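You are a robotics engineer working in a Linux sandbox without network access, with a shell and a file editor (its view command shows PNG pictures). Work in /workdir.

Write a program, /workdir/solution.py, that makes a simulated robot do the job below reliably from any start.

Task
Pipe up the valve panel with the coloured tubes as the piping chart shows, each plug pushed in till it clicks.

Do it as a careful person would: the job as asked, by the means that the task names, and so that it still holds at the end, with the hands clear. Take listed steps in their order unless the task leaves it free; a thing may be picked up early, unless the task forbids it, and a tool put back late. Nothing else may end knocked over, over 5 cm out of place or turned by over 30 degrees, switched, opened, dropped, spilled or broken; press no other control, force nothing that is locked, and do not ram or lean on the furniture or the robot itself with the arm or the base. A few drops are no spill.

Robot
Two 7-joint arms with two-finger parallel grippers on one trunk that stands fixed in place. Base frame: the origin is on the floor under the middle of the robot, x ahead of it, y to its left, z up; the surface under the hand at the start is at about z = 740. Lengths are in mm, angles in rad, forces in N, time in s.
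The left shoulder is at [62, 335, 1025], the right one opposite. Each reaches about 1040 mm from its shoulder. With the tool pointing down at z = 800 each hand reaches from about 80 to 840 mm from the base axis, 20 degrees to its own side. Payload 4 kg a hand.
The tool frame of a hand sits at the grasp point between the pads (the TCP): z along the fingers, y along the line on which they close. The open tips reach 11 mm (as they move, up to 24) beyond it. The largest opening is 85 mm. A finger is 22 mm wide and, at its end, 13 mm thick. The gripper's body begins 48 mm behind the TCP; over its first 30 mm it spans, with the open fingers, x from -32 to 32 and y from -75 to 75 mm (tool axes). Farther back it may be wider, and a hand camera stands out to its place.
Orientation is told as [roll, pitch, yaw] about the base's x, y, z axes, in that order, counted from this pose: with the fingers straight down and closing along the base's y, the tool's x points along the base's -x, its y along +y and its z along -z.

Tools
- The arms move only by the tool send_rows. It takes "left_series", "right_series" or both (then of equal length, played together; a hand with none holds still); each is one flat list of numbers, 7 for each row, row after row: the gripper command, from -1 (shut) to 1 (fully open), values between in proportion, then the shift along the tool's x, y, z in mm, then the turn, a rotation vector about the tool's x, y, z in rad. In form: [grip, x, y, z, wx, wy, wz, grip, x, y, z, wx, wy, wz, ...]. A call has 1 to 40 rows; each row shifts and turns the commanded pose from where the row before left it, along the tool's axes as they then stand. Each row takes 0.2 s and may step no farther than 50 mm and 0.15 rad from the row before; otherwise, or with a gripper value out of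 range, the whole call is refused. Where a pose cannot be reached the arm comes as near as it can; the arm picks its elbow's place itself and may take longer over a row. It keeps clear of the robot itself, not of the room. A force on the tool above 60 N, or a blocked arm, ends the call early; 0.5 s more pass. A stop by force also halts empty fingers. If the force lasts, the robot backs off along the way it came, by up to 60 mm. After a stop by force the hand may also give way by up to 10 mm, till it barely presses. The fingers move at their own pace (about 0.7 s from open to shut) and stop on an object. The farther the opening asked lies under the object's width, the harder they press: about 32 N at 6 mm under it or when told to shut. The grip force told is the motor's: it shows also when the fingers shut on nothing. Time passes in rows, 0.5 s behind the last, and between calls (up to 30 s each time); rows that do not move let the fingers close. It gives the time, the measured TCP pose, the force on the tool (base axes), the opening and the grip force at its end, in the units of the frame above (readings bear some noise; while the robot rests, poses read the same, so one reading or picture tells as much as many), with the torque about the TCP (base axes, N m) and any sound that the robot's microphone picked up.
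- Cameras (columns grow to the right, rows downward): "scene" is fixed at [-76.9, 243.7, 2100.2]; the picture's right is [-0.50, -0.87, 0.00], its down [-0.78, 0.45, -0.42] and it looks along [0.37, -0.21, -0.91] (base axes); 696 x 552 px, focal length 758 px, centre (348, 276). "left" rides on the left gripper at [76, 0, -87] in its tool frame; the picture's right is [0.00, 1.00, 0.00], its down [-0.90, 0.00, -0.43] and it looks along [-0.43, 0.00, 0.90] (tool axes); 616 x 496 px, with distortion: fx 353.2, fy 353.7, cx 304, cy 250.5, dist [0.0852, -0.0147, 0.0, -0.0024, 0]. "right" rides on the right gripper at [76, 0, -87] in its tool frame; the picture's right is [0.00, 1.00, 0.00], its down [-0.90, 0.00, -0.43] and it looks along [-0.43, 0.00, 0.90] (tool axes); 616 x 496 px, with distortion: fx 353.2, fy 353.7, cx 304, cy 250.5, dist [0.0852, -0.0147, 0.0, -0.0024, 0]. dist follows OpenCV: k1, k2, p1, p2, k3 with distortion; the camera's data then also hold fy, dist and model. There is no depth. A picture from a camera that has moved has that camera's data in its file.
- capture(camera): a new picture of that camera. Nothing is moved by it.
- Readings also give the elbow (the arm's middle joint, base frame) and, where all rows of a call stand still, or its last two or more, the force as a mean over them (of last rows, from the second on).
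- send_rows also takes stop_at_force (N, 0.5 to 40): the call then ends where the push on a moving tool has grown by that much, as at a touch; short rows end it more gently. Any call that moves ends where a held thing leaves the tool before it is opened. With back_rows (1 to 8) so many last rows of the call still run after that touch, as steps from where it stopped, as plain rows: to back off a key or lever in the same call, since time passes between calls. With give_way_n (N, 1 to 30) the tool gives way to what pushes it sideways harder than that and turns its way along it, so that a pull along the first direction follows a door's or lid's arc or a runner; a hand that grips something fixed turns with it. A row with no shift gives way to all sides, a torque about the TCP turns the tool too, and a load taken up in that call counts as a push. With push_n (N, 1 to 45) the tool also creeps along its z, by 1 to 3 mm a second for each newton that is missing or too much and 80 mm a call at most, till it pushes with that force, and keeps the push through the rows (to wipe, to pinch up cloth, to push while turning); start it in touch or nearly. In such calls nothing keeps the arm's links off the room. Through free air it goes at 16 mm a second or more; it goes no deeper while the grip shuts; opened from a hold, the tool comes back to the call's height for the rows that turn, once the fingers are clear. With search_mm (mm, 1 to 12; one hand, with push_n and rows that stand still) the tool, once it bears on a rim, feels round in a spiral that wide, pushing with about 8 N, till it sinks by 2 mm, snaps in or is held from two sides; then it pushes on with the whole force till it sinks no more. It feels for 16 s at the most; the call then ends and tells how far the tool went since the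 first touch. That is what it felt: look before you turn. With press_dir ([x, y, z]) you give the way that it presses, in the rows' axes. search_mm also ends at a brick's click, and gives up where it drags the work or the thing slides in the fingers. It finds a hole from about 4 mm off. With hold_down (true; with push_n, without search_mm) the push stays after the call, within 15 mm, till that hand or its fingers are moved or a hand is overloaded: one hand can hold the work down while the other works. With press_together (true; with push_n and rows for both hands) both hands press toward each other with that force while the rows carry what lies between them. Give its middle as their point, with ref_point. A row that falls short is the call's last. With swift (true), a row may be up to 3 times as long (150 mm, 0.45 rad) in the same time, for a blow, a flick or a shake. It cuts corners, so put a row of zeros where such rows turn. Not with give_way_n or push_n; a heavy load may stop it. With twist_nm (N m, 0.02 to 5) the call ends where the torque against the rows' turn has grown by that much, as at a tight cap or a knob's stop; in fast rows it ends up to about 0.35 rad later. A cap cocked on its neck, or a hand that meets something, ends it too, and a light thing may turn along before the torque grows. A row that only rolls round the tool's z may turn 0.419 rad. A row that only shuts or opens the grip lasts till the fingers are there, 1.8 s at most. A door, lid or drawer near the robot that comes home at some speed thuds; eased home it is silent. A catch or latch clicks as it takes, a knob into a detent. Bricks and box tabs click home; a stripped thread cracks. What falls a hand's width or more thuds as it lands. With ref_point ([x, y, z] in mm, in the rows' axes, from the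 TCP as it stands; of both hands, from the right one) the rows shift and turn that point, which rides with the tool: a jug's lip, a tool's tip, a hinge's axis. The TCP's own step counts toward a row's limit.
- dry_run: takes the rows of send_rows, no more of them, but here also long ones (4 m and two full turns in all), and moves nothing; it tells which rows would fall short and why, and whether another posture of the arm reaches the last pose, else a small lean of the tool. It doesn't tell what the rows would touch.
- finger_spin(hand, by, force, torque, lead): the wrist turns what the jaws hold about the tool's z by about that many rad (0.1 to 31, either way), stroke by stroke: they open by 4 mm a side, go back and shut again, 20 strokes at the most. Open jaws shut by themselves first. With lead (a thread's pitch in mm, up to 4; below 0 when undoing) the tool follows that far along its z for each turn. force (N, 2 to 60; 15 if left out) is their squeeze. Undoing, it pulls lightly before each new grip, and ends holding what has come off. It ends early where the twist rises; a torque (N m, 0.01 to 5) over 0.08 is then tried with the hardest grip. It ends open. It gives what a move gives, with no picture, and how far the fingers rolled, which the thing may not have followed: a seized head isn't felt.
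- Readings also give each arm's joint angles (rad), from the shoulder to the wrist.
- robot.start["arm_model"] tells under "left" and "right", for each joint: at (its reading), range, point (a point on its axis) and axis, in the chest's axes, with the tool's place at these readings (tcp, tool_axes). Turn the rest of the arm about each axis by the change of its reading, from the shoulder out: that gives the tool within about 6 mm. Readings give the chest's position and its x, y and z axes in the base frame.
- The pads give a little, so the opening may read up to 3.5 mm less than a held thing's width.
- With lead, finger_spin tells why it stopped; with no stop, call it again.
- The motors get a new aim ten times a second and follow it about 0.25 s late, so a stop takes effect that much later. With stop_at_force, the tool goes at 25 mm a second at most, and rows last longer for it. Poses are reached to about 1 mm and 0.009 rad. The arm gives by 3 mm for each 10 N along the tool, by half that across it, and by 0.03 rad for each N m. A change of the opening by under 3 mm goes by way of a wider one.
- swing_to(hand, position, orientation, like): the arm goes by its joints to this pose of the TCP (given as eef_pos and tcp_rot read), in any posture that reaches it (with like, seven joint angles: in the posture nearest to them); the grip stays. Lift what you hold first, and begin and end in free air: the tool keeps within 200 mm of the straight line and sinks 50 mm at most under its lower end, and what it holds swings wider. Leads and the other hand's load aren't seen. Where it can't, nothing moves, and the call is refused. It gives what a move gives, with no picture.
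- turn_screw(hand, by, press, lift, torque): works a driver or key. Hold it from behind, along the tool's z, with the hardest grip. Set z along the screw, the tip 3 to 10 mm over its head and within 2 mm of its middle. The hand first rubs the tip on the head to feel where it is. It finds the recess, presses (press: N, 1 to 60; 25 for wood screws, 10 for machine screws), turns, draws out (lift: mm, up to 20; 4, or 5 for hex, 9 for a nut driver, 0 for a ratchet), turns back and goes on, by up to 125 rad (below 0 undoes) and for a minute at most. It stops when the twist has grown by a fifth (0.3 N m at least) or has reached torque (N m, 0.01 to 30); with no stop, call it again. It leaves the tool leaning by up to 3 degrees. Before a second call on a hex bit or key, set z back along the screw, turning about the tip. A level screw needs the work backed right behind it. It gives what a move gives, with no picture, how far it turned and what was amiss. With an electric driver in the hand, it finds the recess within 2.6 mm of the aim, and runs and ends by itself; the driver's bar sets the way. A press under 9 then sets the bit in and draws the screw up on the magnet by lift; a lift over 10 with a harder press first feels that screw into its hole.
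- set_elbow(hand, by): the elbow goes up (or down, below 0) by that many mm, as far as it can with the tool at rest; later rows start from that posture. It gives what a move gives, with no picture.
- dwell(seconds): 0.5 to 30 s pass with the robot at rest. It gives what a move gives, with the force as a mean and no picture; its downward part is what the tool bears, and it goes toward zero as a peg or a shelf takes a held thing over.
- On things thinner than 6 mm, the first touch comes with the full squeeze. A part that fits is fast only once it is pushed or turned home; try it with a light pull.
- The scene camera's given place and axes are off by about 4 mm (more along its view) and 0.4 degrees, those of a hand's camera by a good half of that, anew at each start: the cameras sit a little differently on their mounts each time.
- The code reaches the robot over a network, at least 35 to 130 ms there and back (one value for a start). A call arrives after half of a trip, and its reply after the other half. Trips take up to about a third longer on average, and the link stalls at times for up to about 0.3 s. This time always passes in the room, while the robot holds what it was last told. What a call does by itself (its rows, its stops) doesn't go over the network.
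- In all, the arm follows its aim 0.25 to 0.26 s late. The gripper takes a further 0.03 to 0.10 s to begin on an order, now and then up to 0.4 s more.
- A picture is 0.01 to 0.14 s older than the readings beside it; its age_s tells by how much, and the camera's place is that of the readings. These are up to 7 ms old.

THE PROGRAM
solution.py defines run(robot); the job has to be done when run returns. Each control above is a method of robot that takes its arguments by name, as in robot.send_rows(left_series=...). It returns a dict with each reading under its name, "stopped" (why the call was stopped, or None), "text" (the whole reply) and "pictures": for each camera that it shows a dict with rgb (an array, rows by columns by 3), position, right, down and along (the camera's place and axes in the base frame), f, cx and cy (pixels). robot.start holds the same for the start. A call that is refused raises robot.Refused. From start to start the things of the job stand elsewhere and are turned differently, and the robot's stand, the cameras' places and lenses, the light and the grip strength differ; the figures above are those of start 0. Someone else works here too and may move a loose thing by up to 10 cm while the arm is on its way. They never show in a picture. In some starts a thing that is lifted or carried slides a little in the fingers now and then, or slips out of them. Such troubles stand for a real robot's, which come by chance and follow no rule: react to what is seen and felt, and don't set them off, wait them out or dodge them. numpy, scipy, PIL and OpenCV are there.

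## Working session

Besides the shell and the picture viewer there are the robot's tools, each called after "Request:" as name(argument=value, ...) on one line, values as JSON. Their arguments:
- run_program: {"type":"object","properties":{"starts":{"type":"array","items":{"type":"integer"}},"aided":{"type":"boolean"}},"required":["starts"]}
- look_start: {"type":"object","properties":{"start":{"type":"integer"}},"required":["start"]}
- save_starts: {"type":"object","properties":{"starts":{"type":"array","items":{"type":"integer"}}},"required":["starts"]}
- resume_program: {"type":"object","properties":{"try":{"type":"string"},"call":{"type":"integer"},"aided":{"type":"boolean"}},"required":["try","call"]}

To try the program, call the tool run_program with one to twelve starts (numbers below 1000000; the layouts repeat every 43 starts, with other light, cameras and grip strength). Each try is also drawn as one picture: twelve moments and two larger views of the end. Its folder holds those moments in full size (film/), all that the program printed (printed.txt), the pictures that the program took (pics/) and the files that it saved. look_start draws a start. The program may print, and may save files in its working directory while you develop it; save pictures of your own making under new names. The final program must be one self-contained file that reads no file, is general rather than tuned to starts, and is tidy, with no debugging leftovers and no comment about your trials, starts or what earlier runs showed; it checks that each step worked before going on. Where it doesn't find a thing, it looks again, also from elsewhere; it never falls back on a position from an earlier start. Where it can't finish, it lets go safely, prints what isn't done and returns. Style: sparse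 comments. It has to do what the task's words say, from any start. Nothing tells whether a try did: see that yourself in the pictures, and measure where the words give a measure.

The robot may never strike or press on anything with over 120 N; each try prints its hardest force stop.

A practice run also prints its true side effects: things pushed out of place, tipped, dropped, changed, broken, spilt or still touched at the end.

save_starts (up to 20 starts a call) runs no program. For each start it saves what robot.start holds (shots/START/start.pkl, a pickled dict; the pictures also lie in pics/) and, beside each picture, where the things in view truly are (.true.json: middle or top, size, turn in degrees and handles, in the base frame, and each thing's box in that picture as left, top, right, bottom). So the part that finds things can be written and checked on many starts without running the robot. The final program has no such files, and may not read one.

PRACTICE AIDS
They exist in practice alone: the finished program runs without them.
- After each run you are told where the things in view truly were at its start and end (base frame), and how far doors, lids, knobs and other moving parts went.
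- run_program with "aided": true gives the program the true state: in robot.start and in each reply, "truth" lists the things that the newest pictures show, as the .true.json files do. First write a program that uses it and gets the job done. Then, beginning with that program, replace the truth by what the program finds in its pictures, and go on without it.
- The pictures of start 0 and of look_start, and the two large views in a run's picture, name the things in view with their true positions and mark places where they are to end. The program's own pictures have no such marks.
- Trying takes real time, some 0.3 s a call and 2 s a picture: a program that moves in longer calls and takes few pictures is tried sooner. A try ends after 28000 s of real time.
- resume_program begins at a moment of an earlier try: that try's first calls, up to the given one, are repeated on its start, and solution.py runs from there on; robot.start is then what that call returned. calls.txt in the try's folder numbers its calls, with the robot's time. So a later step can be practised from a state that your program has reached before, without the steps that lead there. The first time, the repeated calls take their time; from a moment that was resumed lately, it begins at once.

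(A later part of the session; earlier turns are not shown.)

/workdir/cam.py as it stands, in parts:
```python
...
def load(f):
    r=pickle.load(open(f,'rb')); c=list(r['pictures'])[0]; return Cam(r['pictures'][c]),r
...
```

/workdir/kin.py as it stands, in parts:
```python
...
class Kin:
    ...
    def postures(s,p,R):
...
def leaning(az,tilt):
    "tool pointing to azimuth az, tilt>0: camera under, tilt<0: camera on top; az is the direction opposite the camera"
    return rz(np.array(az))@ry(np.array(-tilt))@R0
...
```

View /workdir/v/a.png

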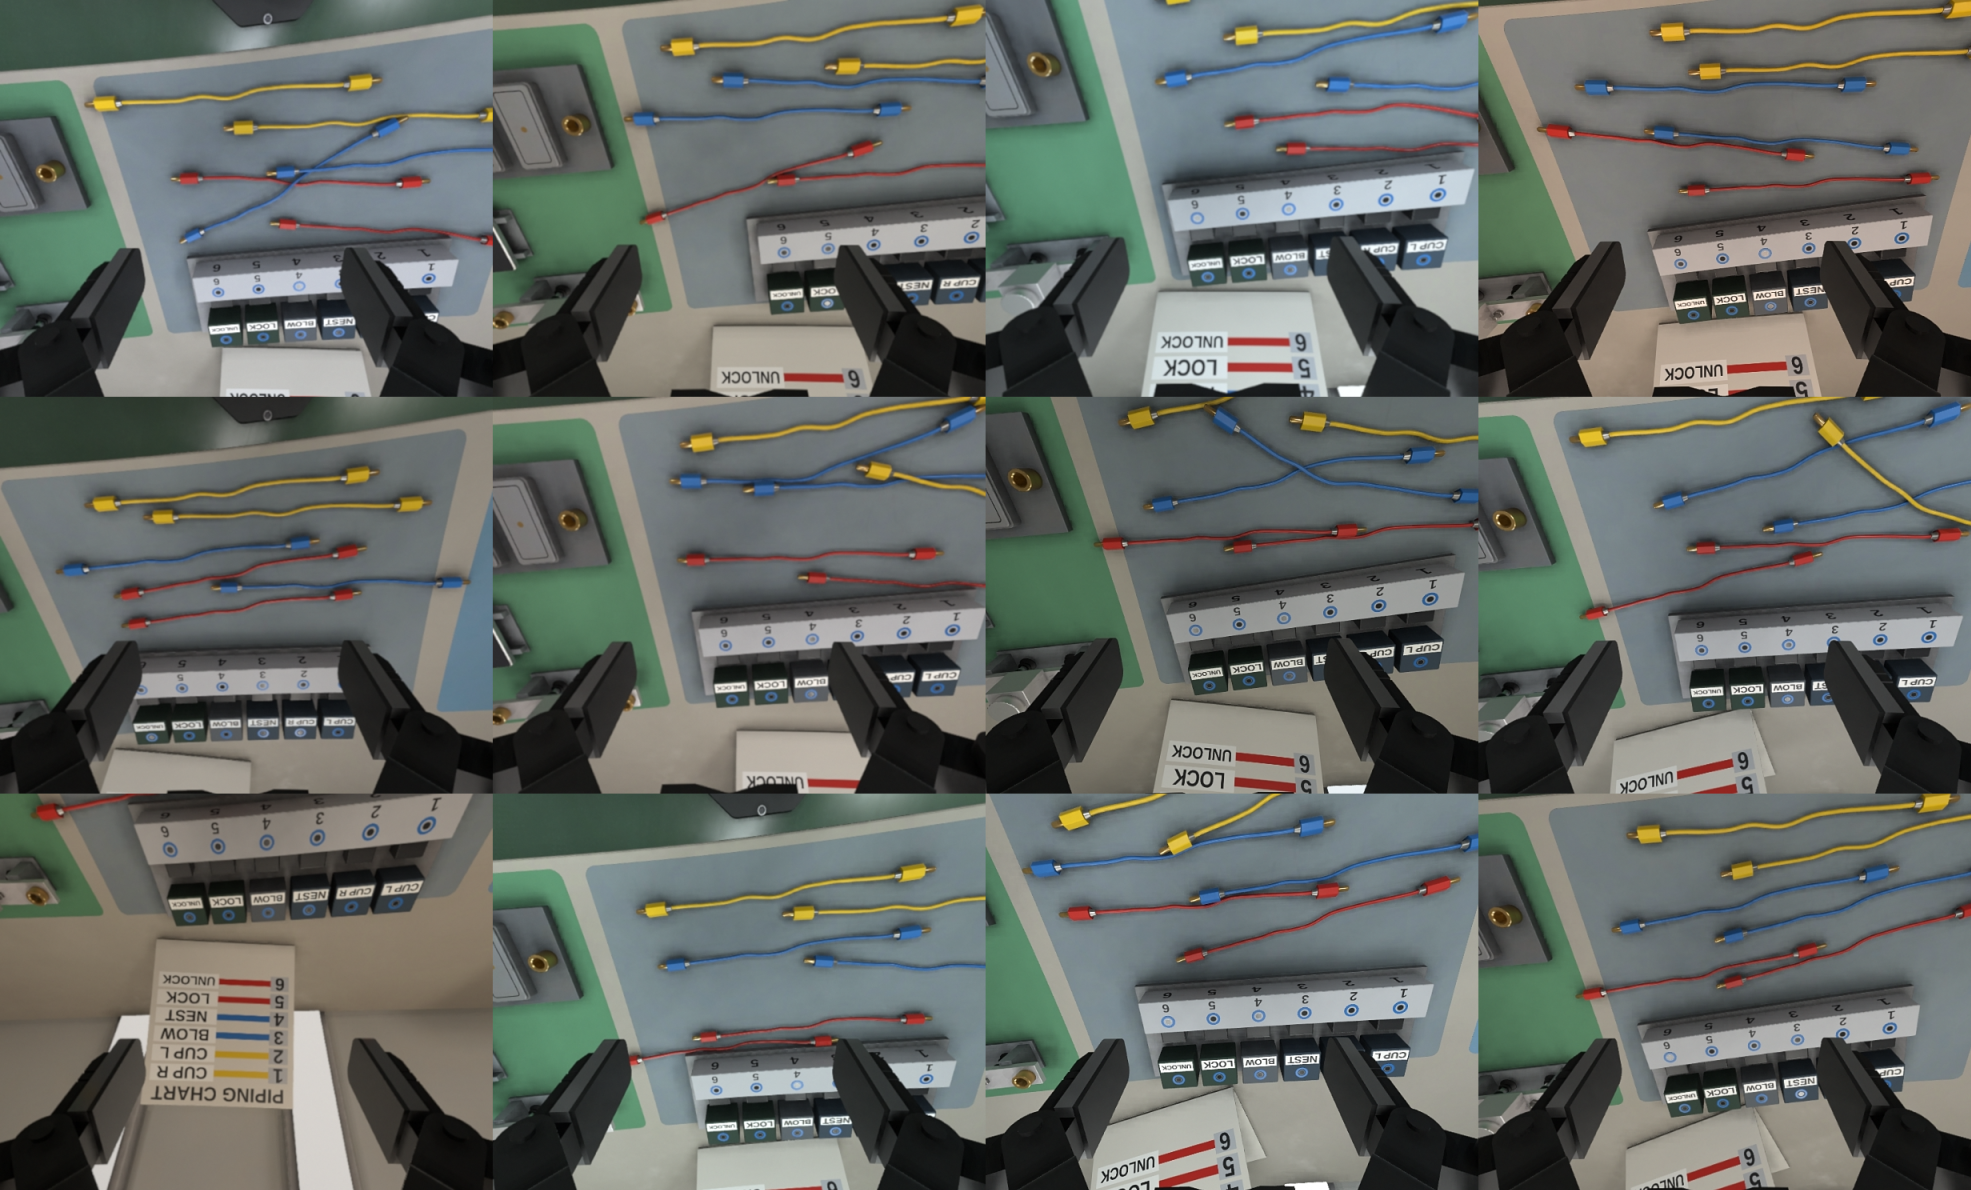

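View /workdir/v/b.png

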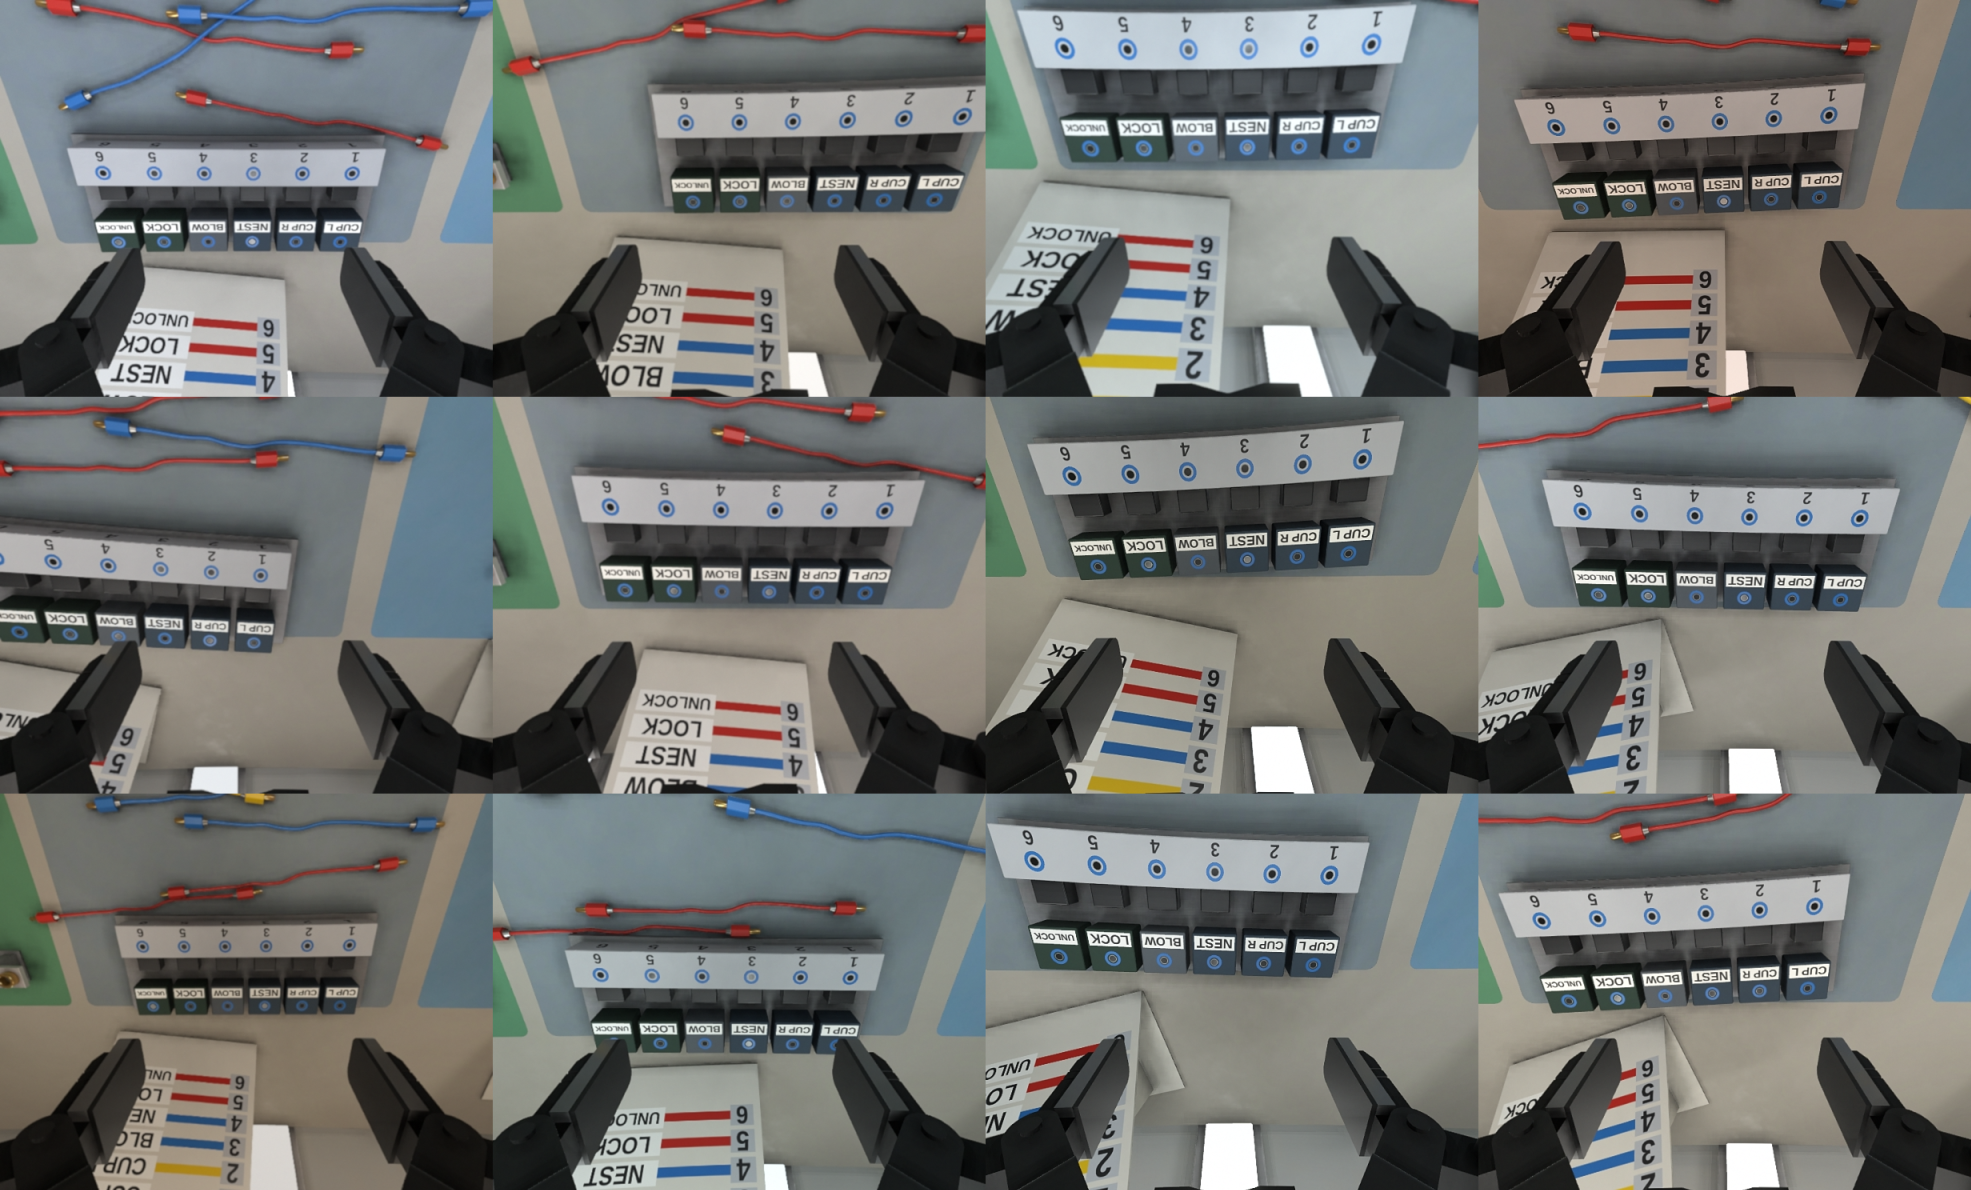

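```bash
cd /workdir && grep -ho "'[^']*\(short\|reach\|limit\)[^']*'" runs/012_start*/printed.txt | sed 's/[0-9.]\+/N/g' | sort | uniq -c | sort -rn | head -8; cat > t1.py <<'E'
exec(open('lib0.py').read()); exec(open('kin.py').read())
m=pickle.load(open('runs/003_start0/arm_model.pkl','rb'))
K={h:Kin(m[h],np.array([0,0,1025.])) for h in m}
np.set_printoptions(precision=2,suppress=True,linewidth=150)
print(m['left']['range'],K['left'].L1,K['left'].L2,K['left'].L3)
def show(h,p,az,t):
    Q,c=K[h].postures(np.array(p,float),leaning(np.radians(az),np.radians(t))); n=len(Q)//2
    print(h,p,az,t,*[(Q[o+c[o:o+n].argmin()],round(c[o:o+n].min(),2)) for o in(0,n)])
for p in ([500,330,1000],[480,0,850],[580,-240,810],[750,-240,810],[580,210,810],[750,210,810]):
    show('left',p,-70,45)
for az in (0,-15):
  for p in ([450,-300,1000],[430,0,1000],[480,-240,810],[660,-240,810],[480,210,810],[660,210,810]):
    show('right',p,az,45)
E
python3 t1.py
```

```text
[[-3.05433, 3.05433], [-2.19911, 2.19911], [-3.05433, 3.05433], [0.03491, 2.53073], [-3.05433, 3.05433], [-2.04204, 2.04204], [-3.05433, 3.05433]] 420.72838672602666 314.3522038699666 309.5000202479132
left [500, 330, 1000] -70 45 (array([-0.51,  0.41,  0.  ,  1.81, -0.84,  1.23, -0.98]), np.float64(0.0)) (array([-0.51,  0.41,  0.  ,  1.81,  2.31, -1.23,  2.16]), np.float64(0.0))
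left [480, 0, 850] -70 45 (array([ 0.35,  0.64,  0.  ,  2.13, -1.86,  0.6 , -0.52]), np.float64(0.0)) (array([ 0.35,  0.64,  0.  ,  2.13,  1.28, -0.6 ,  2.63]), np.float64(0.0))
left [580, -240, 810] -70 45 (array([ 0.69,  1.  ,  0.  ,  1.36, -1.39,  0.38, -1.37]), np.float64(0.0)) (array([ 0.69,  1.  ,  0.  ,  1.36,  1.75, -0.38,  1.78]), np.float64(0.0))
left [750, -240, 810] -70 45 (array([ 0.53,  1.36,  0.  ,  0.47, -0.69,  0.78, -2.08]), np.float64(0.0)) (array([ 0.53,  1.36,  0.  ,  0.47,  2.45, -0.78,  1.06]), np.float64(0.0))
left [580, 210, 810] -70 45 (array([-0.19,  0.83,  0.  ,  1.84, -1.26,  0.82, -0.66]), np.float64(0.0)) (array([-0.19,  0.83,  0.  ,  1.84,  1.88, -0.82,  2.48]), np.float64(0.0))
left [750, 210, 810] -70 45 (array([-0.14,  1.09,  0.  ,  1.14, -0.97,  0.99, -1.18]), np.float64(0.0)) (array([-0.14,  1.09,  0.  ,  1.14,  2.17, -0.99,  1.96]), np.float64(0.0))
right [450, -300, 1000] 0 45 (array([ 1.49,  0.73,  2.09,  2.48, -1.54,  0.92, -1.65]), np.float64(inf)) (array([ 1.49,  0.73,  2.09,  2.48,  1.6 , -0.92,  1.49]), np.float64(inf))
right [430, 0, 1000] 0 45 (array([1.14, 0.31, 0.  , 1.99, 1.09, 0.81, 1.23]), np.float64(0.0)) (array([ 1.14,  0.31,  0.  ,  1.99, -2.05, -0.81, -1.92]), np.float64(0.0))
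right [480, -240, 810] 0 45 (array([ 1.17,  1.18,  1.21,  2.6 , -2.57,  1.09, -1.3 ]), np.float64(inf)) (array([ 1.17,  1.18,  1.21,  2.6 ,  0.57, -1.09,  1.84]), np.float64(inf))
right [660, -240, 810] 0 45 (array([ 0.13,  0.78, -0.15,  2.05,  2.65,  0.52,  0.35]), np.float64(0.01)) (array([ 0.02,  0.79, -0.3 ,  2.05, -0.6 , -0.57, -2.63]), np.float64(0.04))
right [480, 210, 810] 0 45 (array([1.21, 1.  , 0.  , 1.36, 1.12, 0.83, 1.11]), np.float64(0.0)) (array([ 1.21,  1.  ,  0.  ,  1.36, -2.03, -0.83, -2.03]), np.float64(0.0))
right [660, 210, 810] 0 45 (array([ 0.96,  1.18, -0.  ,  0.92,  0.96,  0.79,  1.57]), np.float64(0.0)) (array([ 0.96,  1.18, -0.  ,  0.92, -2.19, -0.79, -1.57]), np.float64(0.0))
right [450, -300, 1000] -15 45 (array([2.53, 0.09, 2.15, 2.42, 1.29, 0.39, 1.33]), np.float64(0.69)) (array([ 2.53,  0.09,  2.15,  2.42, -1.85, -0.39, -1.81]), np.float64(0.69))
right [430, 0, 1000] -15 45 (array([1.18, 0.41, 0.  , 1.81, 0.95, 1.04, 1.14]), np.float64(0.0)) (array([ 1.18,  0.41,  0.  ,  1.81, -2.2 , -1.04, -2.  ]), np.float64(0.0))
right [480, -240, 810] -15 45 (array([ 1.38,  1.18,  1.21,  2.49, -2.54,  0.66, -1.7 ]), np.float64(inf)) (array([ 1.38,  1.18,  1.21,  2.49,  0.6 , -0.66,  1.44]), np.float64(inf))
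right [660, -240, 810] -15 45 (array([0.36, 0.79, 0.  , 1.97, 2.15, 0.52, 0.45]), np.float64(0.0)) (array([ 0.36,  0.79,  0.  ,  1.97, -0.99, -0.52, -2.69]), np.float64(0.01))
right [480, 210, 810] -15 45 (array([1.23, 1.11, 0.  , 1.08, 0.91, 1.1 , 1.14]), np.float64(0.0)) (array([ 1.23,  1.11,  0.  ,  1.08, -2.23, -1.1 , -2.  ]), np.float64(0.0))
right [660, 210, 810] -15 45 (array([0.99, 1.35, 0.  , 0.51, 0.83, 1.15, 1.58]), np.float64(0.0)) (array([ 0.99,  1.35,  0.  ,  0.51, -2.31, -1.15, -1.56]), np.float64(0.0))
```

```bash
cd /workdir && cat > t2.py <<'E'
import json,glob,numpy as np,pickle
for s in range(32):
    T={}
    for f in glob.glob(f'shots/{s}/pics/*.true.json')+glob.glob(f'shots/{s}/*.true.json'):
        j=json.load(open(f)); j=j if isinstance(j,list) else [v for v in j.values() if isinstance(v,list)][0]
        for t in j: T[t['name']+str(t.get('centre',t.get('middle')))]=t
    p=[t for t in T.values() if 'panel' in t['name']]
    st=pickle.load(open(f'shots/{s}/start.pkl','rb'))
    P=np.array([t.get('centre',t.get('middle')) for t in T.values() if 'plug' in t['name']])
    print(s,[(t.get('centre',t.get('middle')),t.get('yaw')) for t in p],len(P),P[:,0].min(),np.round(st['left_eef_pos']),np.round(st['right_eef_pos']),np.round(st['left_joint angles'],1)[4:],np.round(st['right_joint angles'],1)[4:])
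print({t['name'] for t in T.values()}); print(p)
E
python3 t2.py
```

```text
0 [] 10 305.0 [ 503.  375. 1005.] [ 440. -136. 1100.] [-0.3  1.3 -2.8] [0.2 1.5 2.5]
1 [] 10 301.0 [ 433.  149. 1084.] [ 487. -240. 1007.] [0.3 1.5 2.4] [0.5 1.3 2.5]
2 [] 10 349.0 [ 497.  221. 1060.] [ 489. -237. 1039.] [0.2 1.4 2.7] [0.5 1.4 2.5]
3 [] 10 300.0 [ 526.  300. 1001.] [ 457.  -66. 1049.] [0.5 1.3 2.7] [0.2 1.4 2.4]
4 [] 10 254.0 [ 474.  343. 1011.] [ 450.  -94. 1054.] [0.4 1.3 2.8] [0.2 1.4 2.5]
5 [] 10 295.0 [ 441.  129. 1063.] [ 491. -233.  999.] [0.2 1.4 2.5] [0.5 1.3 2.5]
6 [] 10 351.0 [ 522.  150. 1031.] [ 413. -355. 1098.] [0.2 1.4 2.6] [0.6 1.7 2.5]
7 [] 10 297.0 [ 492.  311. 1036.] [ 453.  -81. 1053.] [0.6 1.5 2.6] [0.1 1.4 2.5]
8 [] 10 241.0 [504. 374. 994.] [ 522. -149. 1036.] [-0.5  1.3 -2.6] [0.3 1.4 2.5]
9 [] 10 286.0 [ 411.  209. 1097.] [ 425. -178. 1096.] [0.5 1.6 2.3] [0.2 1.5 2.5]
10 [] 10 278.0 [ 432.  331. 1098.] [ 529. -121. 1019.] [0.7 1.7 2.4] [0.3 1.4 2.5]
11 [] 10 363.0 [ 492.  230. 1061.] [ 414. -199. 1092.] [0.1 1.4 2.8] [0.4 1.5 2.4]
12 [] 10 348.0 [ 458.   37. 1003.] [ 457. -297. 1060.] [0.  1.3 2.5] [0.6 1.5 2.4]
13 [] 10 238.0 [ 448.  105. 1086.] [ 527. -343.  994.] [0.1 1.5 2.5] [-0.5  1.3 -2.7]
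14 [] 10 340.0 [ 462.  286. 1068.] [ 435. -147. 1056.] [0.4 1.5 2.7] [0.2 1.4 2.5]
15 [] 10 259.0 [ 468.  349. 1045.] [ 455.  -69. 1093.] [-0.4  1.4 -2.7] [0.1 1.5 2.5]
16 [] 10 365.0 [ 441.  130. 1069.] [ 409. -210. 1100.] [0.2 1.4 2.5] [0.3 1.5 2.4]
17 [] 10 299.0 [ 509.  367. 1039.] [ 439. -134. 1061.] [-0.5  1.5 -2.6] [0.2 1.4 2.4]
18 [] 10 236.0 [ 477.  259. 1028.] [ 515. -177.  999.] [0.1 1.3 2.8] [0.4 1.3 2.5]
19 [] 10 295.0 [ 517.  168. 1019.] [ 482. -251. 1022.] [0.3 1.4 2.6] [0.5 1.4 2.4]
20 [] 10 294.0 [ 507.  191. 1041.] [ 500. -214.  998.] [0.3 1.4 2.6] [0.4 1.3 2.5]
21 [] 10 291.0 [ 430.  164. 1094.] [ 485. -246. 1032.] [0.1 1.5 2.6] [0.5 1.4 2.4]
22 [] 10 264.0 [ 422.  182. 1080.] [ 493. -227. 1002.] [0.1 1.4 2.6] [0.5 1.3 2.5]
23 [] 10 386.0 [ 516.  170. 1022.] [ 488. -238. 1066.] [0.3 1.4 2.5] [0.5 1.5 2.5]
24 [] 10 339.0 [ 500.  214. 1003.] [ 520. -160. 1019.] [0.6 1.4 2.3] [0.3 1.4 2.5]
25 [] 10 302.0 [ 470.  270. 1050.] [ 518. -166. 1023.] [0.5 1.4 2.6] [0.4 1.4 2.5]
26 [] 10 248.0 [ 528.  126. 1005.] [ 454. -298. 1067.] [0.3 1.4 2.5] [0.6 1.6 2.5]
27 [] 10 302.0 [ 402.  224. 1093.] [ 428. -169. 1061.] [0.5 1.6 2.3] [0.2 1.4 2.5]
28 [] 10 292.0 [ 451.   87. 1078.] [ 519. -389. 1055.] [0.1 1.5 2.5] [-0.4  1.5 -2.6]
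29 [] 10 308.0 [ 483.  383. 1100.] [ 453.  -83. 1059.] [-0.4  1.6 -2.7] [0.1 1.4 2.5]
30 [] 10 300.0 [ 506.  294. 1079.] [537. -78. 999.] [0.4 1.5 2.7] [0.2 1.4 2.5]
31 [] 10 304.0 [ 449.  306. 1068.] [ 372.  -52. 1058.] [0.5 1.5 2.6] [0.1 1.4 2.4]
{'blue tube', 'blue plug', 'red tube', 'yellow tube', 'red plug', 'yellow plug'}
[]
```

```bash
mkdir -p /workdir/dev && cd /workdir && cat > dev/core.py <<'E'
import numpy as np
import cv2
from scipy import ndimage, optimize
from scipy.spatial.transform import Rotation

UP = np.array([0.0, 0.0, 1.0])
DOWNWARD = np.diag([-1.0, 1.0, -1.0])
SLANT = np.radians(45)


def unit(v):
    return np.asarray(v, float) / np.linalg.norm(v)


def wrap(angle):
    return (angle + np.pi) % (2 * np.pi) - np.pi


def rotation(vector):
    return Rotation.from_rotvec(vector).as_matrix()


def rotvec(matrix):
    return Rotation.from_matrix(matrix).as_rotvec()


def heading(angle):
    return np.array([np.cos(angle), np.sin(angle), 0.0])


def leaning(yaw, tilt):
    """Tool axes; with tilt > 0 the fingers point toward yaw and the camera is underneath."""
    return rotation(UP * yaw) @ rotation([0, -tilt, 0]) @ DOWNWARD


def lean_of(axes):
    yaw = np.arctan2(-axes[0, 1], axes[1, 1])
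    return yaw, np.arctan2(axes[:, 2] @ heading(yaw), -axes[2, 2])


def sweep(p0, yaw0, tilt0, p1, yaw1, tilt1):
    n = int(np.ceil(max(1, abs(yaw1 - yaw0) / 0.5, abs(tilt1 - tilt0) / 0.5)))
    return [(p0 + (p1 - p0) * f, leaning(yaw0 + (yaw1 - yaw0) * f, tilt0 + (tilt1 - tilt0) * f))
            for f in np.arange(1, n + 1) / n]


class Arms:
    def __init__(self, robot):
        self.robot = robot
        self.state = robot.start
        self.gap = {hand: self.opening(hand) if self.state[hand + '_grip_force'] < 5 else 0 for hand in ('left', 'right')}
        self.sounds = []

    def call(self, tool, **arguments):
        self.state = getattr(self.robot, tool)(**arguments)
        self.sounds += [line for line in self.state['text'].splitlines() if line.startswith('heard')]
        return self.state

    def pose(self, hand):
        turn = Rotation.from_euler('xyz', self.state[hand + '_tcp_rot']).as_matrix()
        return np.array(self.state[hand + '_eef_pos']), turn @ DOWNWARD

    def opening(self, hand):
        return self.state[hand + '_opening']

    def row(self, hand, shift=(0, 0, 0), turn=(0, 0, 0)):
        return [float(v) for v in (min(1, self.gap[hand] / 42.5 - 1), *shift, *turn)]

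    def rows(self, hand, poses):
        here, out = self.pose(hand), []
        for p, axes in poses:
            out.append(self.row(hand, here[1].T @ (p - here[0]), rotvec(here[1].T @ axes)))
            here = p, axes
        return out

    def can_reach(self, hand, keys):
        reply = self.robot.dry_run(**{hand + '_series': sum(self.rows(hand, keys), [])})
        self.dry = reply['text']
        return 'every row is in reach' in reply['text']

    def move(self, step=36.0, **paths):
        """Lead one hand or both through their key poses, easing in and out."""
        legs = {}
        for hand, keys in paths.items():
            keys = [self.pose(hand)] + list(keys)
            cost = [max(np.linalg.norm(b[0] - a[0]) / step, np.linalg.norm(rotvec(a[1].T @ b[1])) / 0.125, 1e-3)
                    for a, b in zip(keys, keys[1:])]
            legs[hand] = keys, np.r_[0, np.cumsum(cost)]
        longest = max(marks[-1] for _, marks in legs.values())
        n = int(np.ceil(longest)) + (3 if longest > 1.5 else 0)
        pace = np.minimum(1, np.minimum(np.arange(n) + 0.5, n - 0.5 - np.arange(n)) / 3)
        series = {}
        for hand, (keys, marks) in legs.items():
            poses = []
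            for at in np.cumsum(pace) / pace.sum() * marks[-1]:
                i = min(np.searchsorted(marks, at), len(keys) - 1)
                f = (at - marks[i - 1]) / (marks[i] - marks[i - 1])
                (p0, a0), (p1, a1) = keys[i - 1], keys[i]
                poses.append((p0 + (p1 - p0) * f, a0 @ rotation(rotvec(a0.T @ a1) * f)))
            series[hand] = self.rows(hand, poses)
        for i in range(0, n, 40):
            if self.call('send_rows', **{h + '_series': sum(r[i:i + 40], []) for h, r in series.items()})['stopped']:
                return False
        return all(self.is_at(hand, *keys[-1]) for hand, (keys, _) in legs.items())

    def is_at(self, hand, p, axes):
        here = self.pose(hand)
        return np.linalg.norm(here[0] - p) < 10 and np.linalg.norm(rotvec(here[1].T @ axes)) < 0.06

    def nudge(self, hand, shift, rows=1, rest=0, **options):
        step = self.pose(hand)[1].T @ np.asarray(shift, float) / rows
        return self.call('send_rows', **{hand + '_series': self.row(hand, step) * rows + self.row(hand) * rest}, **options)

    def set_gap(self, hand, gap):
        self.gap[hand] = gap
        self.call('send_rows', **{hand + '_series': self.row(hand)})

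    def swing(self, hand, p, axes, like):
        angles = Rotation.from_matrix(axes @ DOWNWARD).as_euler('xyz')
        self.call('swing_to', hand=hand, position=[float(v) for v in p],
                  orientation=[float(v) for v in angles], like=like)
E
cat > dev/dbg.py <<'E'


import pickle
LOG = open('log.txt', 'w')
def log(*a):
    print(*[np.round(x, 2).tolist() if isinstance(x, (np.ndarray, float)) else x for x in a], file=LOG, flush=True)
_call = Arms.call
def _logged(self, tool, **k):
    r = _call(self, tool, **k)
    self.ncall = getattr(self, 'ncall', 0) + 1
    hands = [h for h in ('left', 'right') if h + '_series' in k or k.get('hand') == h] or ['left', 'right']
    extra = [l for l in r['text'].splitlines() if not l.startswith(('left', 'right', 'chest', 'clock'))]
    for h in hands:
        log('  t%.1f' % r['clock'], h[0], r[h + '_eef_pos'], np.degrees(lean_of(self.pose(h)[1])).round().astype(int).tolist(),
            'F', r.get(h + '_mean force', r[h + '_wrist_force']), 'o', r[h + '_opening'], 'q', np.round(r[h + '_joint angles'], 1).tolist(), 'ez', round(r[h + '_elbow'][2]), *extra)
    return r
Arms.call = _logged
def cap(A, c, tag=''):
    r = A.robot.capture(camera=c); A.npic = getattr(A, 'npic', 0) + 1
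    name = f'c{A.npic:03d}_{c}_{tag}'
    pickle.dump(dict(r, state={k: v for k, v in A.state.items() if k not in ('pictures', 'truth')}), open(name + '.pkl', 'wb'))
    log('pic', name)
    return r
E
cat > dev/e1.py <<'E'


def run(robot):
    A = Arms(robot); D = np.radians
    P = lambda *a: np.array(a, float)
    A.move(right=[(P(520, -380, 1100), leaning(0, 0))])
    A.swing('left', P(480, 250, 1050), leaning(D(-80), SLANT), [-.4, .4, 0, 1.9, -.9, 1.2, -.9])
    A.swing('right', P(560, -330, 1000), leaning(D(-45), 0), [0, .5, 0, 1.5, 0, 1.2, 2.2])
    cap(A, 'scene')
    home = A.pose('left')[0]
    for yaw in (-90, -270, -180, -360, 0):
        for x in (240, 300, 400, 500, 600):
            line = ''
            for y in (-340, -250, -150, -50, 50, 150, 250, 360):
                p = P(x, y, 765); mid = P(max(x, 400), y, 950)
                keys = sweep(home, D(-80), SLANT, mid, D(yaw), -SLANT / 2) + sweep(mid, D(yaw), -SLANT / 2, p + UP * 80, D(yaw), -SLANT) + [(p, leaning(D(yaw), -SLANT))]
                ok = A.can_reach('left', keys)
                line += '+' if ok else '.'
                if not ok: last = A.dry
            log('pick', yaw, x, line)
    log(last)
    A.move(left=[(P(480, 400, 1050), leaning(D(-80), SLANT))])
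    home = A.pose('right')[0]
    for yaw in (20, 0, -10, -20):
        for x in (400, 440, 480, 560, 660):
            line = ''
            for y in (-240, -180, -120, -60, 0, 100, 200):
                p = P(x, y, 810); mid = P(520, 0, 900)
                keys = sweep(home, D(-45), 0, mid, D(0), SLANT) + sweep(mid, 0, SLANT, p, D(yaw), SLANT)
                ok = A.can_reach('right', keys)
                line += '+' if ok else '.'
                if not ok: last = A.dry
            log('port', yaw, x, line)
        log(last)
    mid = P(520, 0, 900)
    A.move(right=sweep(home, D(-45), 0, mid, D(0), SLANT))
    A.move(right=[(P(420, 60, 820), leaning(D(20), SLANT))])
    A.move(left=[(P(420, 120, 980), leaning(D(-80), SLANT))])
    cap(A, 'scene')
    A.move(left=[(P(570, -240, 950), leaning(D(-80), SLANT))], right=[(P(470, -240, 950), leaning(D(-20), SLANT))])
    cap(A, 'scene')
E
cat dev/core.py dev/dbg.py dev/e1.py > solution.py
```

```text
(no output)
```

Request:
run_program(starts=[0], aided=true)

```text
start 0: the program ran to its end; ended at 59 s after 351 calls; force stops 0; side effects: none; picture: runs/013_start0/film.png
truly, at the start (base frame, mm): yellow tube middle [308.0, -5.0, 743.0]; yellow plug middle [305.0, 138.0, 746.0], turned -107.0 degrees; yellow plug middle [310.0, -149.0, 746.0], turned -120.0 degrees; yellow tube middle [376.0, 175.0, 743.0]; yellow plug middle [415.0, 313.0, 746.0], turned -68.0 degrees; yellow plug middle [337.0, 36.0, 746.0], turned -116.0 degrees; blue tube middle [370.0, 40.0, 743.0]; blue plug middle [365.0, 184.0, 747.0], turned -87.0 degrees; blue plug middle [373.0, -103.0, 746.0], turned -10.0 degrees; blue tube middle [411.0, 74.0, 743.0]; blue plug middle [407.0, 217.0, 746.0], turned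 -130.0 degrees; blue plug middle [415.0, -70.0, 746.0], turned -67.0 degrees; red tube middle [456.0, -26.0, 743.0]; red plug middle [442.0, 117.0, 746.0], turned 20.0 degrees; red plug middle [471.0, -168.0, 746.0], turned -178.0 degrees; red tube middle [467.0, 122.0, 743.0]
truly, at the end (base frame, mm): yellow tube middle [308.0, -5.0, 743.0]; yellow plug middle [305.0, 138.0, 746.0], turned -107.0 degrees; yellow plug middle [310.0, -149.0, 746.0], turned -120.0 degrees; yellow tube middle [376.0, 175.0, 743.0]; yellow plug middle [415.0, 313.0, 746.0], turned -68.0 degrees; yellow plug middle [337.0, 36.0, 746.0], turned -116.0 degrees; blue tube middle [370.0, 40.0, 743.0]; blue plug middle [365.0, 184.0, 747.0], turned -87.0 degrees; blue plug middle [373.0, -103.0, 746.0], turned -10.0 degrees; blue tube middle [411.0, 74.0, 743.0]; blue plug middle [407.0, 217.0, 746.0], turned -130.0 degrees; blue plug middle [415.0, -70.0, 746.0], turned -67.0 degrees; red tube middle [456.0, -26.0, 743.0]; red plug middle [442.0, 117.0, 746.0], turned 20.0 degrees; red plug middle [471.0, -168.0, 746.0], turned -178.0 degrees; red tube middle [467.0, 122.0, 743.0]
```

```bash
cd /workdir && cut -c1-330 runs/013_start0/log.txt
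```

```text
  t2.8 r [520.4, -378.7, 1101.1] [0, 0] F [0.4, -0.2, -0.1] o 85.4 q [-0.5, 0.4, -0.6, 1.2, 0.2, 1.6, 3.1] ez 1408
  t8.6 l [479.3, 250.1, 1049.4] [-80, 45] F [0.7, 0.7, -0.4] o 85.3 q [-0.2, 0.3, 0.1, 1.8, -0.8, 1.3, -1.1] ez 1423
  t11.5 r [559.4, -330.5, 998.9] [-45, 0] F [-0.6, 1.3, -0.3] o 85.4 q [-0.1, 0.5, -0.1, 1.4, 0.0, 1.3, 2.3] ez 1396
pic c001_scene_
pick -90 240 ...+++++
pick -90 300 ...+++++
pick -90 400 ...+++++
pick -90 500 ....++++
pick -90 600 ....++++
pick -270 240 ++++...+
pick -270 300 ++++++++
pick -270 400 ++++++++
pick -270 500 .+++++++
pick -270 600 ..++++++
pick -180 240 ..++....
pick -180 300 ..++....
pick -180 400 .++++...
pick -180 500 .++++++.
pick -180 600 ..++++++
pick -360 240 ..++++++
pick -360 300 ..++++++
pick -360 400 ...+++++
pick -360 500 ....++++
pick -360 600 ........
pick 0 240 ....++++
pick 0 300 ....++++
pick 0 400 ....++++
pick 0 500 ......++
pick 0 600 ........
left hand would fall short: row 4, 5 (row 4: joint 6, 7 at its end (1 is at the shoulder); short by 64.0 mm and 0.262 rad; no clear posture reaches the last pose from here; it does with the tool turned by [0.262, -0.367, -0.262] rad about the base axes)
  t33.3 l [480.1, 400.1, 1049.9] [-80, 45] F [0.4, -0.8, 0.3] o 85.3 q [-0.5, 0.5, 0.2, 1.5, -0.8, 1.6, -0.9] ez 1397
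port 20 400 ...++++
port 20 440 ...++++
port 20 480 ..+++++
port 20 560 +++++++
port 20 660 +++++++
right hand would fall short: row 3 (row 3: joint 4 at its end (1 is at the shoulder); short by 18.0 mm and 0.035 rad; no clear posture reaches the last pose from here; it does with the tool turned by [-0.175, -0.07, -0.192] rad about the base axes)
port 0 400 ..+++++
port 0 440 ..+++++
port 0 480 .++++++
port 0 560 +++++++
port 0 660 +++++++
right hand would fall short: row 3 (row 3: joint 4 at its end (1 is at the shoulder); short by 29.0 mm and 0.0 rad; no clear posture reaches the last pose from here; it does with the tool turned by [-0.192, 0.0, -0.192] rad about the base axes)
port -10 400 ..+++++
port -10 440 .++++++
port -10 480 +++++++
port -10 560 +++++++
port -10 660 +++++++
right hand would fall short: row 3 (row 3: joint 4 at its end (1 is at the shoulder); short by 49.0 mm and 0.035 rad; no clear posture reaches the last pose from here; it does with the tool turned by [-0.175, 0.035, -0.192] rad about the base axes)
port -20 400 .++++++
port -20 440 +++++++
port -20 480 +++++++
port -20 560 +++++++
port -20 660 +++++++
right hand would fall short: row 3 (row 3: joint 4 at its end (1 is at the shoulder); short by 43.0 mm and 0.052 rad; no clear posture reaches the last pose from here; it does with the tool turned by [-0.175, 0.07, -0.192] rad about the base axes)
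  t50.1 r [519.5, -0.8, 898.9] [0, 45] F [0.4, 1.0, 0.8] o 85.4 q [1.2, 0.6, 0.4, 2.0, 1.3, 0.4, 1.0] ez 1370
  t52.3 r [419.0, 61.6, 819.1] [20, 45] F [-0.6, -0.9, 0.6] o 85.4 q [1.2, 0.7, 0.1, 2.2, 2.2, 0.6, 0.2] ez 1342
  t55.3 l [420.9, 119.1, 980.0] [-80, 45] F [0.0, -0.8, 0.1] o 85.3 q [-0.0, 0.3, -0.0, 2.1, -1.0, 0.9, -1.0] ez 1429
pic c002_scene_
  t59.0 l [572.3, -239.6, 949.9] [-80, 45] F [0.0, 0.8, 0.1] o 85.3 q [0.7, 0.8, 0.0, 1.2, -0.9, 0.7, -1.8] ez 1310
  t59.0 r [469.8, -241.7, 951.5] [-20, 45] F [-0.4, -0.4, -0.1] o 85.4 q [1.0, 0.2, 0.4, 2.4, 1.4, 0.5, 0.9] ez 1436
pic c003_scene_
```

View /workdir/runs/013_start0/film.png

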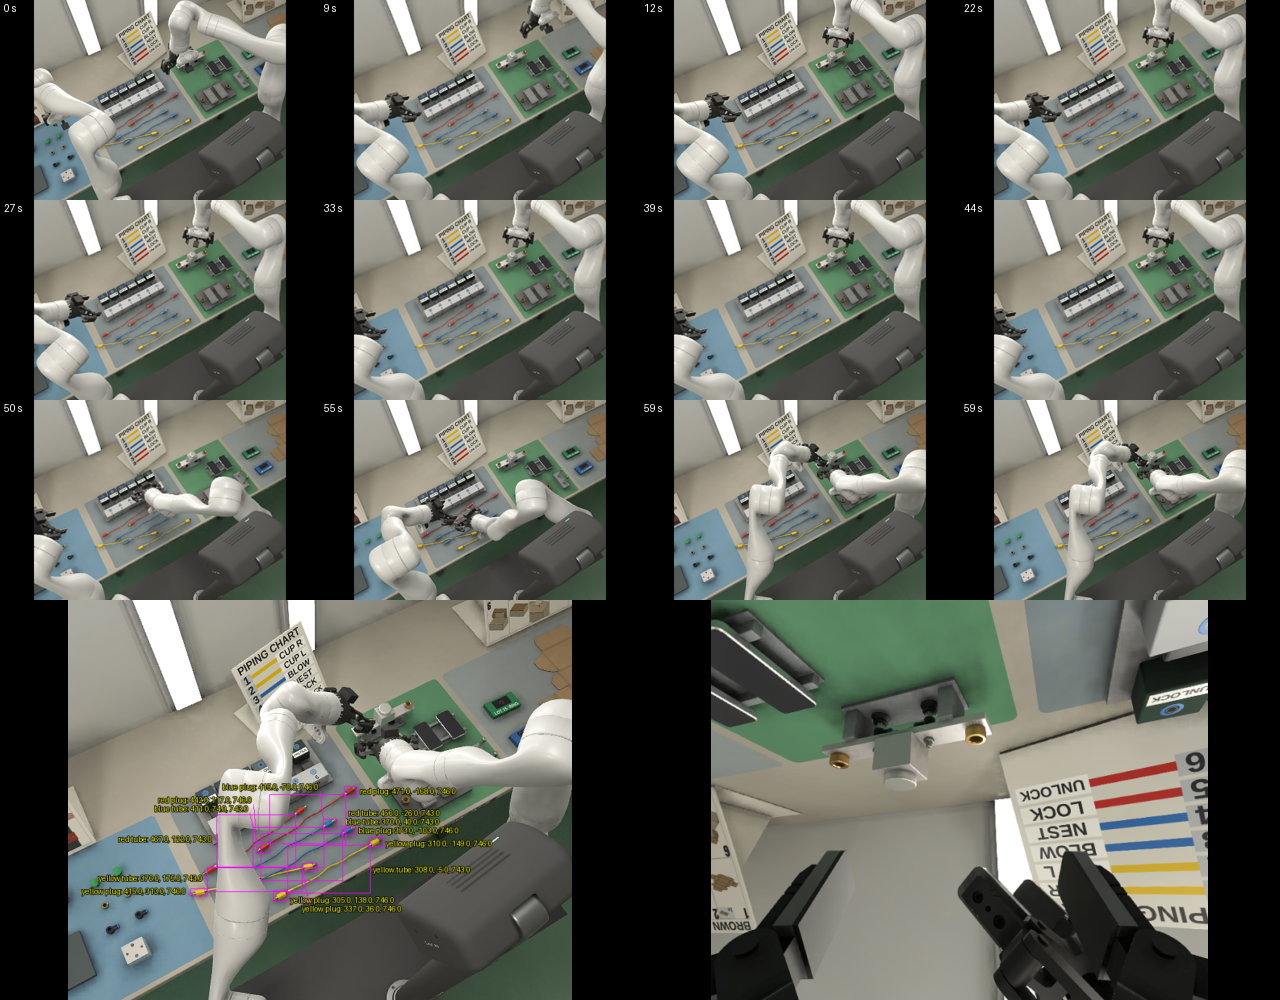

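```bash
cd /workdir && cat > dev/view.py <<'E'


class View:
    """One hand-camera picture; mount is the camera's correction, a shift and a turn in its own axes."""

    def __init__(self, picture, mount=np.zeros(6)):
        self.rgb = picture['rgb'].astype(np.float32)
        u, _, v = np.linalg.svd(np.column_stack([picture['right'], picture['down'], picture['along']]))
        self.given = np.array(picture['position'], float), u @ v
        self.focal = np.array([picture['f'], picture.get('fy', picture['f'])])
        self.centre = np.array([picture['cx'], picture['cy']], float)
        self.lens = np.array(picture.get('dist', np.zeros(5)), float)
        self.remount(mount)

    def remount(self, mount):
        self.eye = self.given[0] + self.given[1] @ mount[:3]
        self.axes = self.given[1] @ rotation(mount[3:])

    def project(self, points):
        c = (points - self.eye) @ self.axes
        depth = np.maximum(c[..., 2], 1e-3)
        x, y = np.clip(c[..., 0] / depth, -1.5, 1.5), np.clip(c[..., 1] / depth, -1.5, 1.5)
        k1, k2, p1, p2, k3 = self.lens
        r = x * x + y * y
        g = 1 + r * (k1 + r * (k2 + r * k3))
        bent = np.stack([x * g + 2 * p1 * x * y + p2 * (r + 2 * x * x), y * g + p1 * (r + 2 * y * y) + 2 * p2 * x * y], -1)
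        return bent * self.focal + self.centre

    def sample(self, image, points, outside=0.0):
        """The image's values where the points project."""
        pixels = self.project(points)
        return ndimage.map_coordinates(image, [pixels[..., 1], pixels[..., 0]], order=1, cval=outside)

    def blueness(self):
        r, g, b = np.moveaxis(self.rgb, 2, 0)
        return (b - r) / (r + g + b + 60)


def plane(x0, x1, y0, y1, z, step=1.0):
    x, y = np.meshgrid(np.arange(x0, x1, step), np.arange(y0, y1, step), indexing='ij')
    return np.stack([x, y, np.full_like(x, z)], -1)
E
cat > dev/panel.py <<'E'


TABLE_Z = 740.0
PANEL_HEIGHT, PORT_PITCH, ROW_GAP = 45.5, 56.0, 91.0


def port_grid(x, y, z, yaw, pitch=PORT_PITCH, gap=ROW_GAP):
    """Ports as [row, column]: front row first, columns from the robot's left."""
    back, right = heading(yaw), heading(yaw - np.pi / 2)
    return (np.array([x, y, z]) + (np.arange(2) - 0.5)[:, None, None] * gap * back
            + (np.arange(6) - 2.5)[:, None] * pitch * right)


def ring_response(view, grid, step):
    """How much each point of a level grid looks like the middle of a port's blue ring."""
    k = np.arange(-int(12 / step), int(12 / step) + 1) * step
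    r = np.hypot(*np.meshgrid(k, k))
    ring, inner, outer = (np.clip((half - abs(r - mid)) / step + 0.5, 0, 1) for mid, half in ((7, 1.3), (0, 4.5), (10.8, 1.2)))
    blue = view.sample(view.blueness(), grid).astype(np.float32)
    ring, inner, outer = (cv2.filter2D(blue, -1, (m / m.sum()).astype(np.float32)) for m in (ring, inner, outer))
    return ring - np.maximum(outer, (inner + outer) / 2)


def find_panel(views):
    grid = plane(350, 850, -450, 450, TABLE_Z + PANEL_HEIGHT)
    response = np.max([ndimage.maximum_filter(ring_response(v, grid, 1.0), 5) for v in views], 0)
    smooth = ndimage.gaussian_filter(response, 2)
    peaks = grid[(smooth == ndimage.maximum_filter(smooth, 15)) & (response > 0.03)]
    best, found = 0, None
    for yaw in np.radians(np.arange(-40, 40.1, 0.5)):
        layout = port_grid(0, 0, 0, yaw).reshape(12, 3)
        middles = (peaks[:, None] - layout).reshape(-1, 3)
        cells = middles[:, None] + layout - grid[0, 0]
        score = ndimage.map_coordinates(np.minimum(smooth, 0.08), [cells[..., 0], cells[..., 1]], order=1).sum(1)
        if len(score) and score.max() > best:
            best, found = score.max(), np.r_[middles[score.argmax()], yaw]
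    return found if best > 0.4 else None


def find_ring(view, port, reach=7.0):
    """Where the ring near a port appears, as a point at the port's height; None if it is not seen."""
    step, half = 0.5, reach + 13
    grid = plane(port[0] - half, port[0] + half, port[1] - half, port[1] + half, port[2], step)
    response = ring_response(view, grid, step)
    response[np.linalg.norm(grid - port, axis=2) > reach] = 0
    weight = np.maximum(0, response - 0.8 * response.max())
    seen = (grid * weight[..., None]).sum((0, 1)) / max(weight.sum(), 1e-9)
    return seen if response.max() > 0.035 and np.linalg.norm(seen - port) < reach - 1 else None


def fit_panel(views, rough):
    """Fit the port grid and both cameras' mounts to the rings seen; views maps hand to pictures."""
    ports = port_grid(*rough).reshape(12, 3)
    sightings = []
    for k, hand in enumerate(views):
        for view in views[hand]:
            rings = {i: find_ring(view, port, 12) for i, port in enumerate(ports)}
            rings = {i: view.project(ring) for i, ring in rings.items() if ring is not None}
            if rings:
                sightings.append((k, view, list(rings), np.array(list(rings.values()))))
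    start = np.r_[rough, PORT_PITCH, ROW_GAP, np.zeros(12)]
    spread = np.r_[50, 50, 1, 1, 1, 1, np.tile([1.5, 1.5, 1.5, 0.003, 0.003, 0.003], 2)]

    def misfit(x):
        grid, errors = port_grid(*x[:6]).reshape(12, 3), [(x - start) / spread / 2]
        for k, view, which, pixels in sightings:
            view.remount(x[6 + 6 * k:12 + 6 * k])
            errors.append((view.project(grid[which]) - pixels).ravel())
        return np.concatenate(errors)

    fit = optimize.least_squares(misfit, start, x_scale=spread, loss='soft_l1', f_scale=0.7)
    return fit.x[:6], {hand: fit.x[6 + 6 * k:12 + 6 * k] for k, hand in enumerate(views)}, fit
E
cat > t3.py <<'E'
import pickle,time,sys
for f in('core','view','panel'): exec(open(f'dev/{f}.py').read())
np.set_printoptions(precision=2,suppress=True,linewidth=170)
for s in (1,2,3,4,5,6,7,8,9,10,11,13):
    V=[View(pickle.load(open(f'runs/012_start{s}/c0{i}_left_s.pkl','rb'))['pictures']['left']) for i in range(1,6)]
    t=time.time(); r=find_panel(V[:2]); t1=time.time()
    p,m,fit=fit_panel({'left':V,'right':[]},r)
    e=fit.fun[18:]
    print(s,r,p,m['left']*[1,1,1,57,57,57],len(e)//2,np.percentile(abs(e),[50,90,100]),round(t1-t,1),round(time.time()-t1,1))
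E
python3 t3.py
```

```text
1 [594.96 -41.27 785.5    0.05] [595.9  -45.76 782.1    0.06  56.22  92.15] [-3.89 -1.27  1.46 -0.18 -0.04  0.06] 49 [0.37 0.94 1.11] 1.5 1.5
2 [650.5 -16.  785.5   0. ] [649.64 -31.36 783.38  -0.01  56.61  92.9 ] [-14.27  -2.59  -2.73  -0.12  -0.08   0.48] 53 [0.22 0.5  1.08] 1.1 1.6
3 [590.5  85.  785.5   0. ] [589.01  90.17 782.48   0.02  56.18  91.92] [ 2.15 -0.94 -1.73  0.2   0.19 -0.22] 47 [0.19 0.54 0.8 ] 1.2 1.7
4 [531.5  -9.  785.5   0. ] [533.64 -12.39 784.68   0.01  56.24  92.12] [-5.65  0.2  -1.89 -0.28  0.15  0.16] 50 [0.25 0.66 1.62] 0.8 1.4
5 [595.25 -30.18 785.5    0.03] [602.66 -32.48 783.91   0.04  56.23  92.64] [-0.81  0.26  1.78 -0.97 -0.22  0.24] 50 [0.38 1.79 2.93] 0.9 1.4
6 [ 646.75 -125.62  785.5    -0.07] [ 645.56 -122.18  787.2    -0.07   55.65   91.38] [ 0.93 -0.23 -3.15 -0.03  0.43  0.28] 48 [0.2  0.76 1.04] 0.9 1.4
7 [585.55  10.6  785.5   -0.03] [585.39  23.08 787.03  -0.02  56.04  92.25] [ 9.77 -0.86 -4.99 -0.19  0.51  0.21] 51 [0.33 0.8  1.57] 0.9 1.4
8 [539.5    9.57 785.5    0.03] [543.28  11.85 787.57   0.05  55.72  91.49] [-0.14  3.85  2.89  0.13  0.38 -0.14] 50 [ 0.22  0.65 24.26] 0.9 1.4
9 [591.46  -2.46 785.5   -0.03] [592.9   -6.8  784.58  -0.03  56.19  92.33] [-2.3  -0.93  2.74 -0.46 -0.34  0.06] 50 [0.18 0.58 1.05] 0.9 1.4
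10 [551.5  53.  785.5   0. ] [548.87  51.54 782.93   0.01  55.98  91.28] [ 0.49 -0.07  2.88  0.47 -0.08 -0.03] 59 [0.41 1.47 2.7 ] 0.9 1.4
11 [660.75 -13.6  785.5   -0.01] [660.09  -2.22 788.41  -0.01  55.72  91.17] [ 9.01  0.3   0.53 -0.2   0.25  0.15] 50 [0.27 0.64 1.65] 0.9 1.4
13 [550.9  -46.42 785.5   -0.05] [552.84 -42.99 784.49  -0.04  56.38  92.47] [ 1.6   0.97 -1.38 -0.22  0.07  0.27] 51 [0.27 0.76 1.68] 0.9 1.4
```

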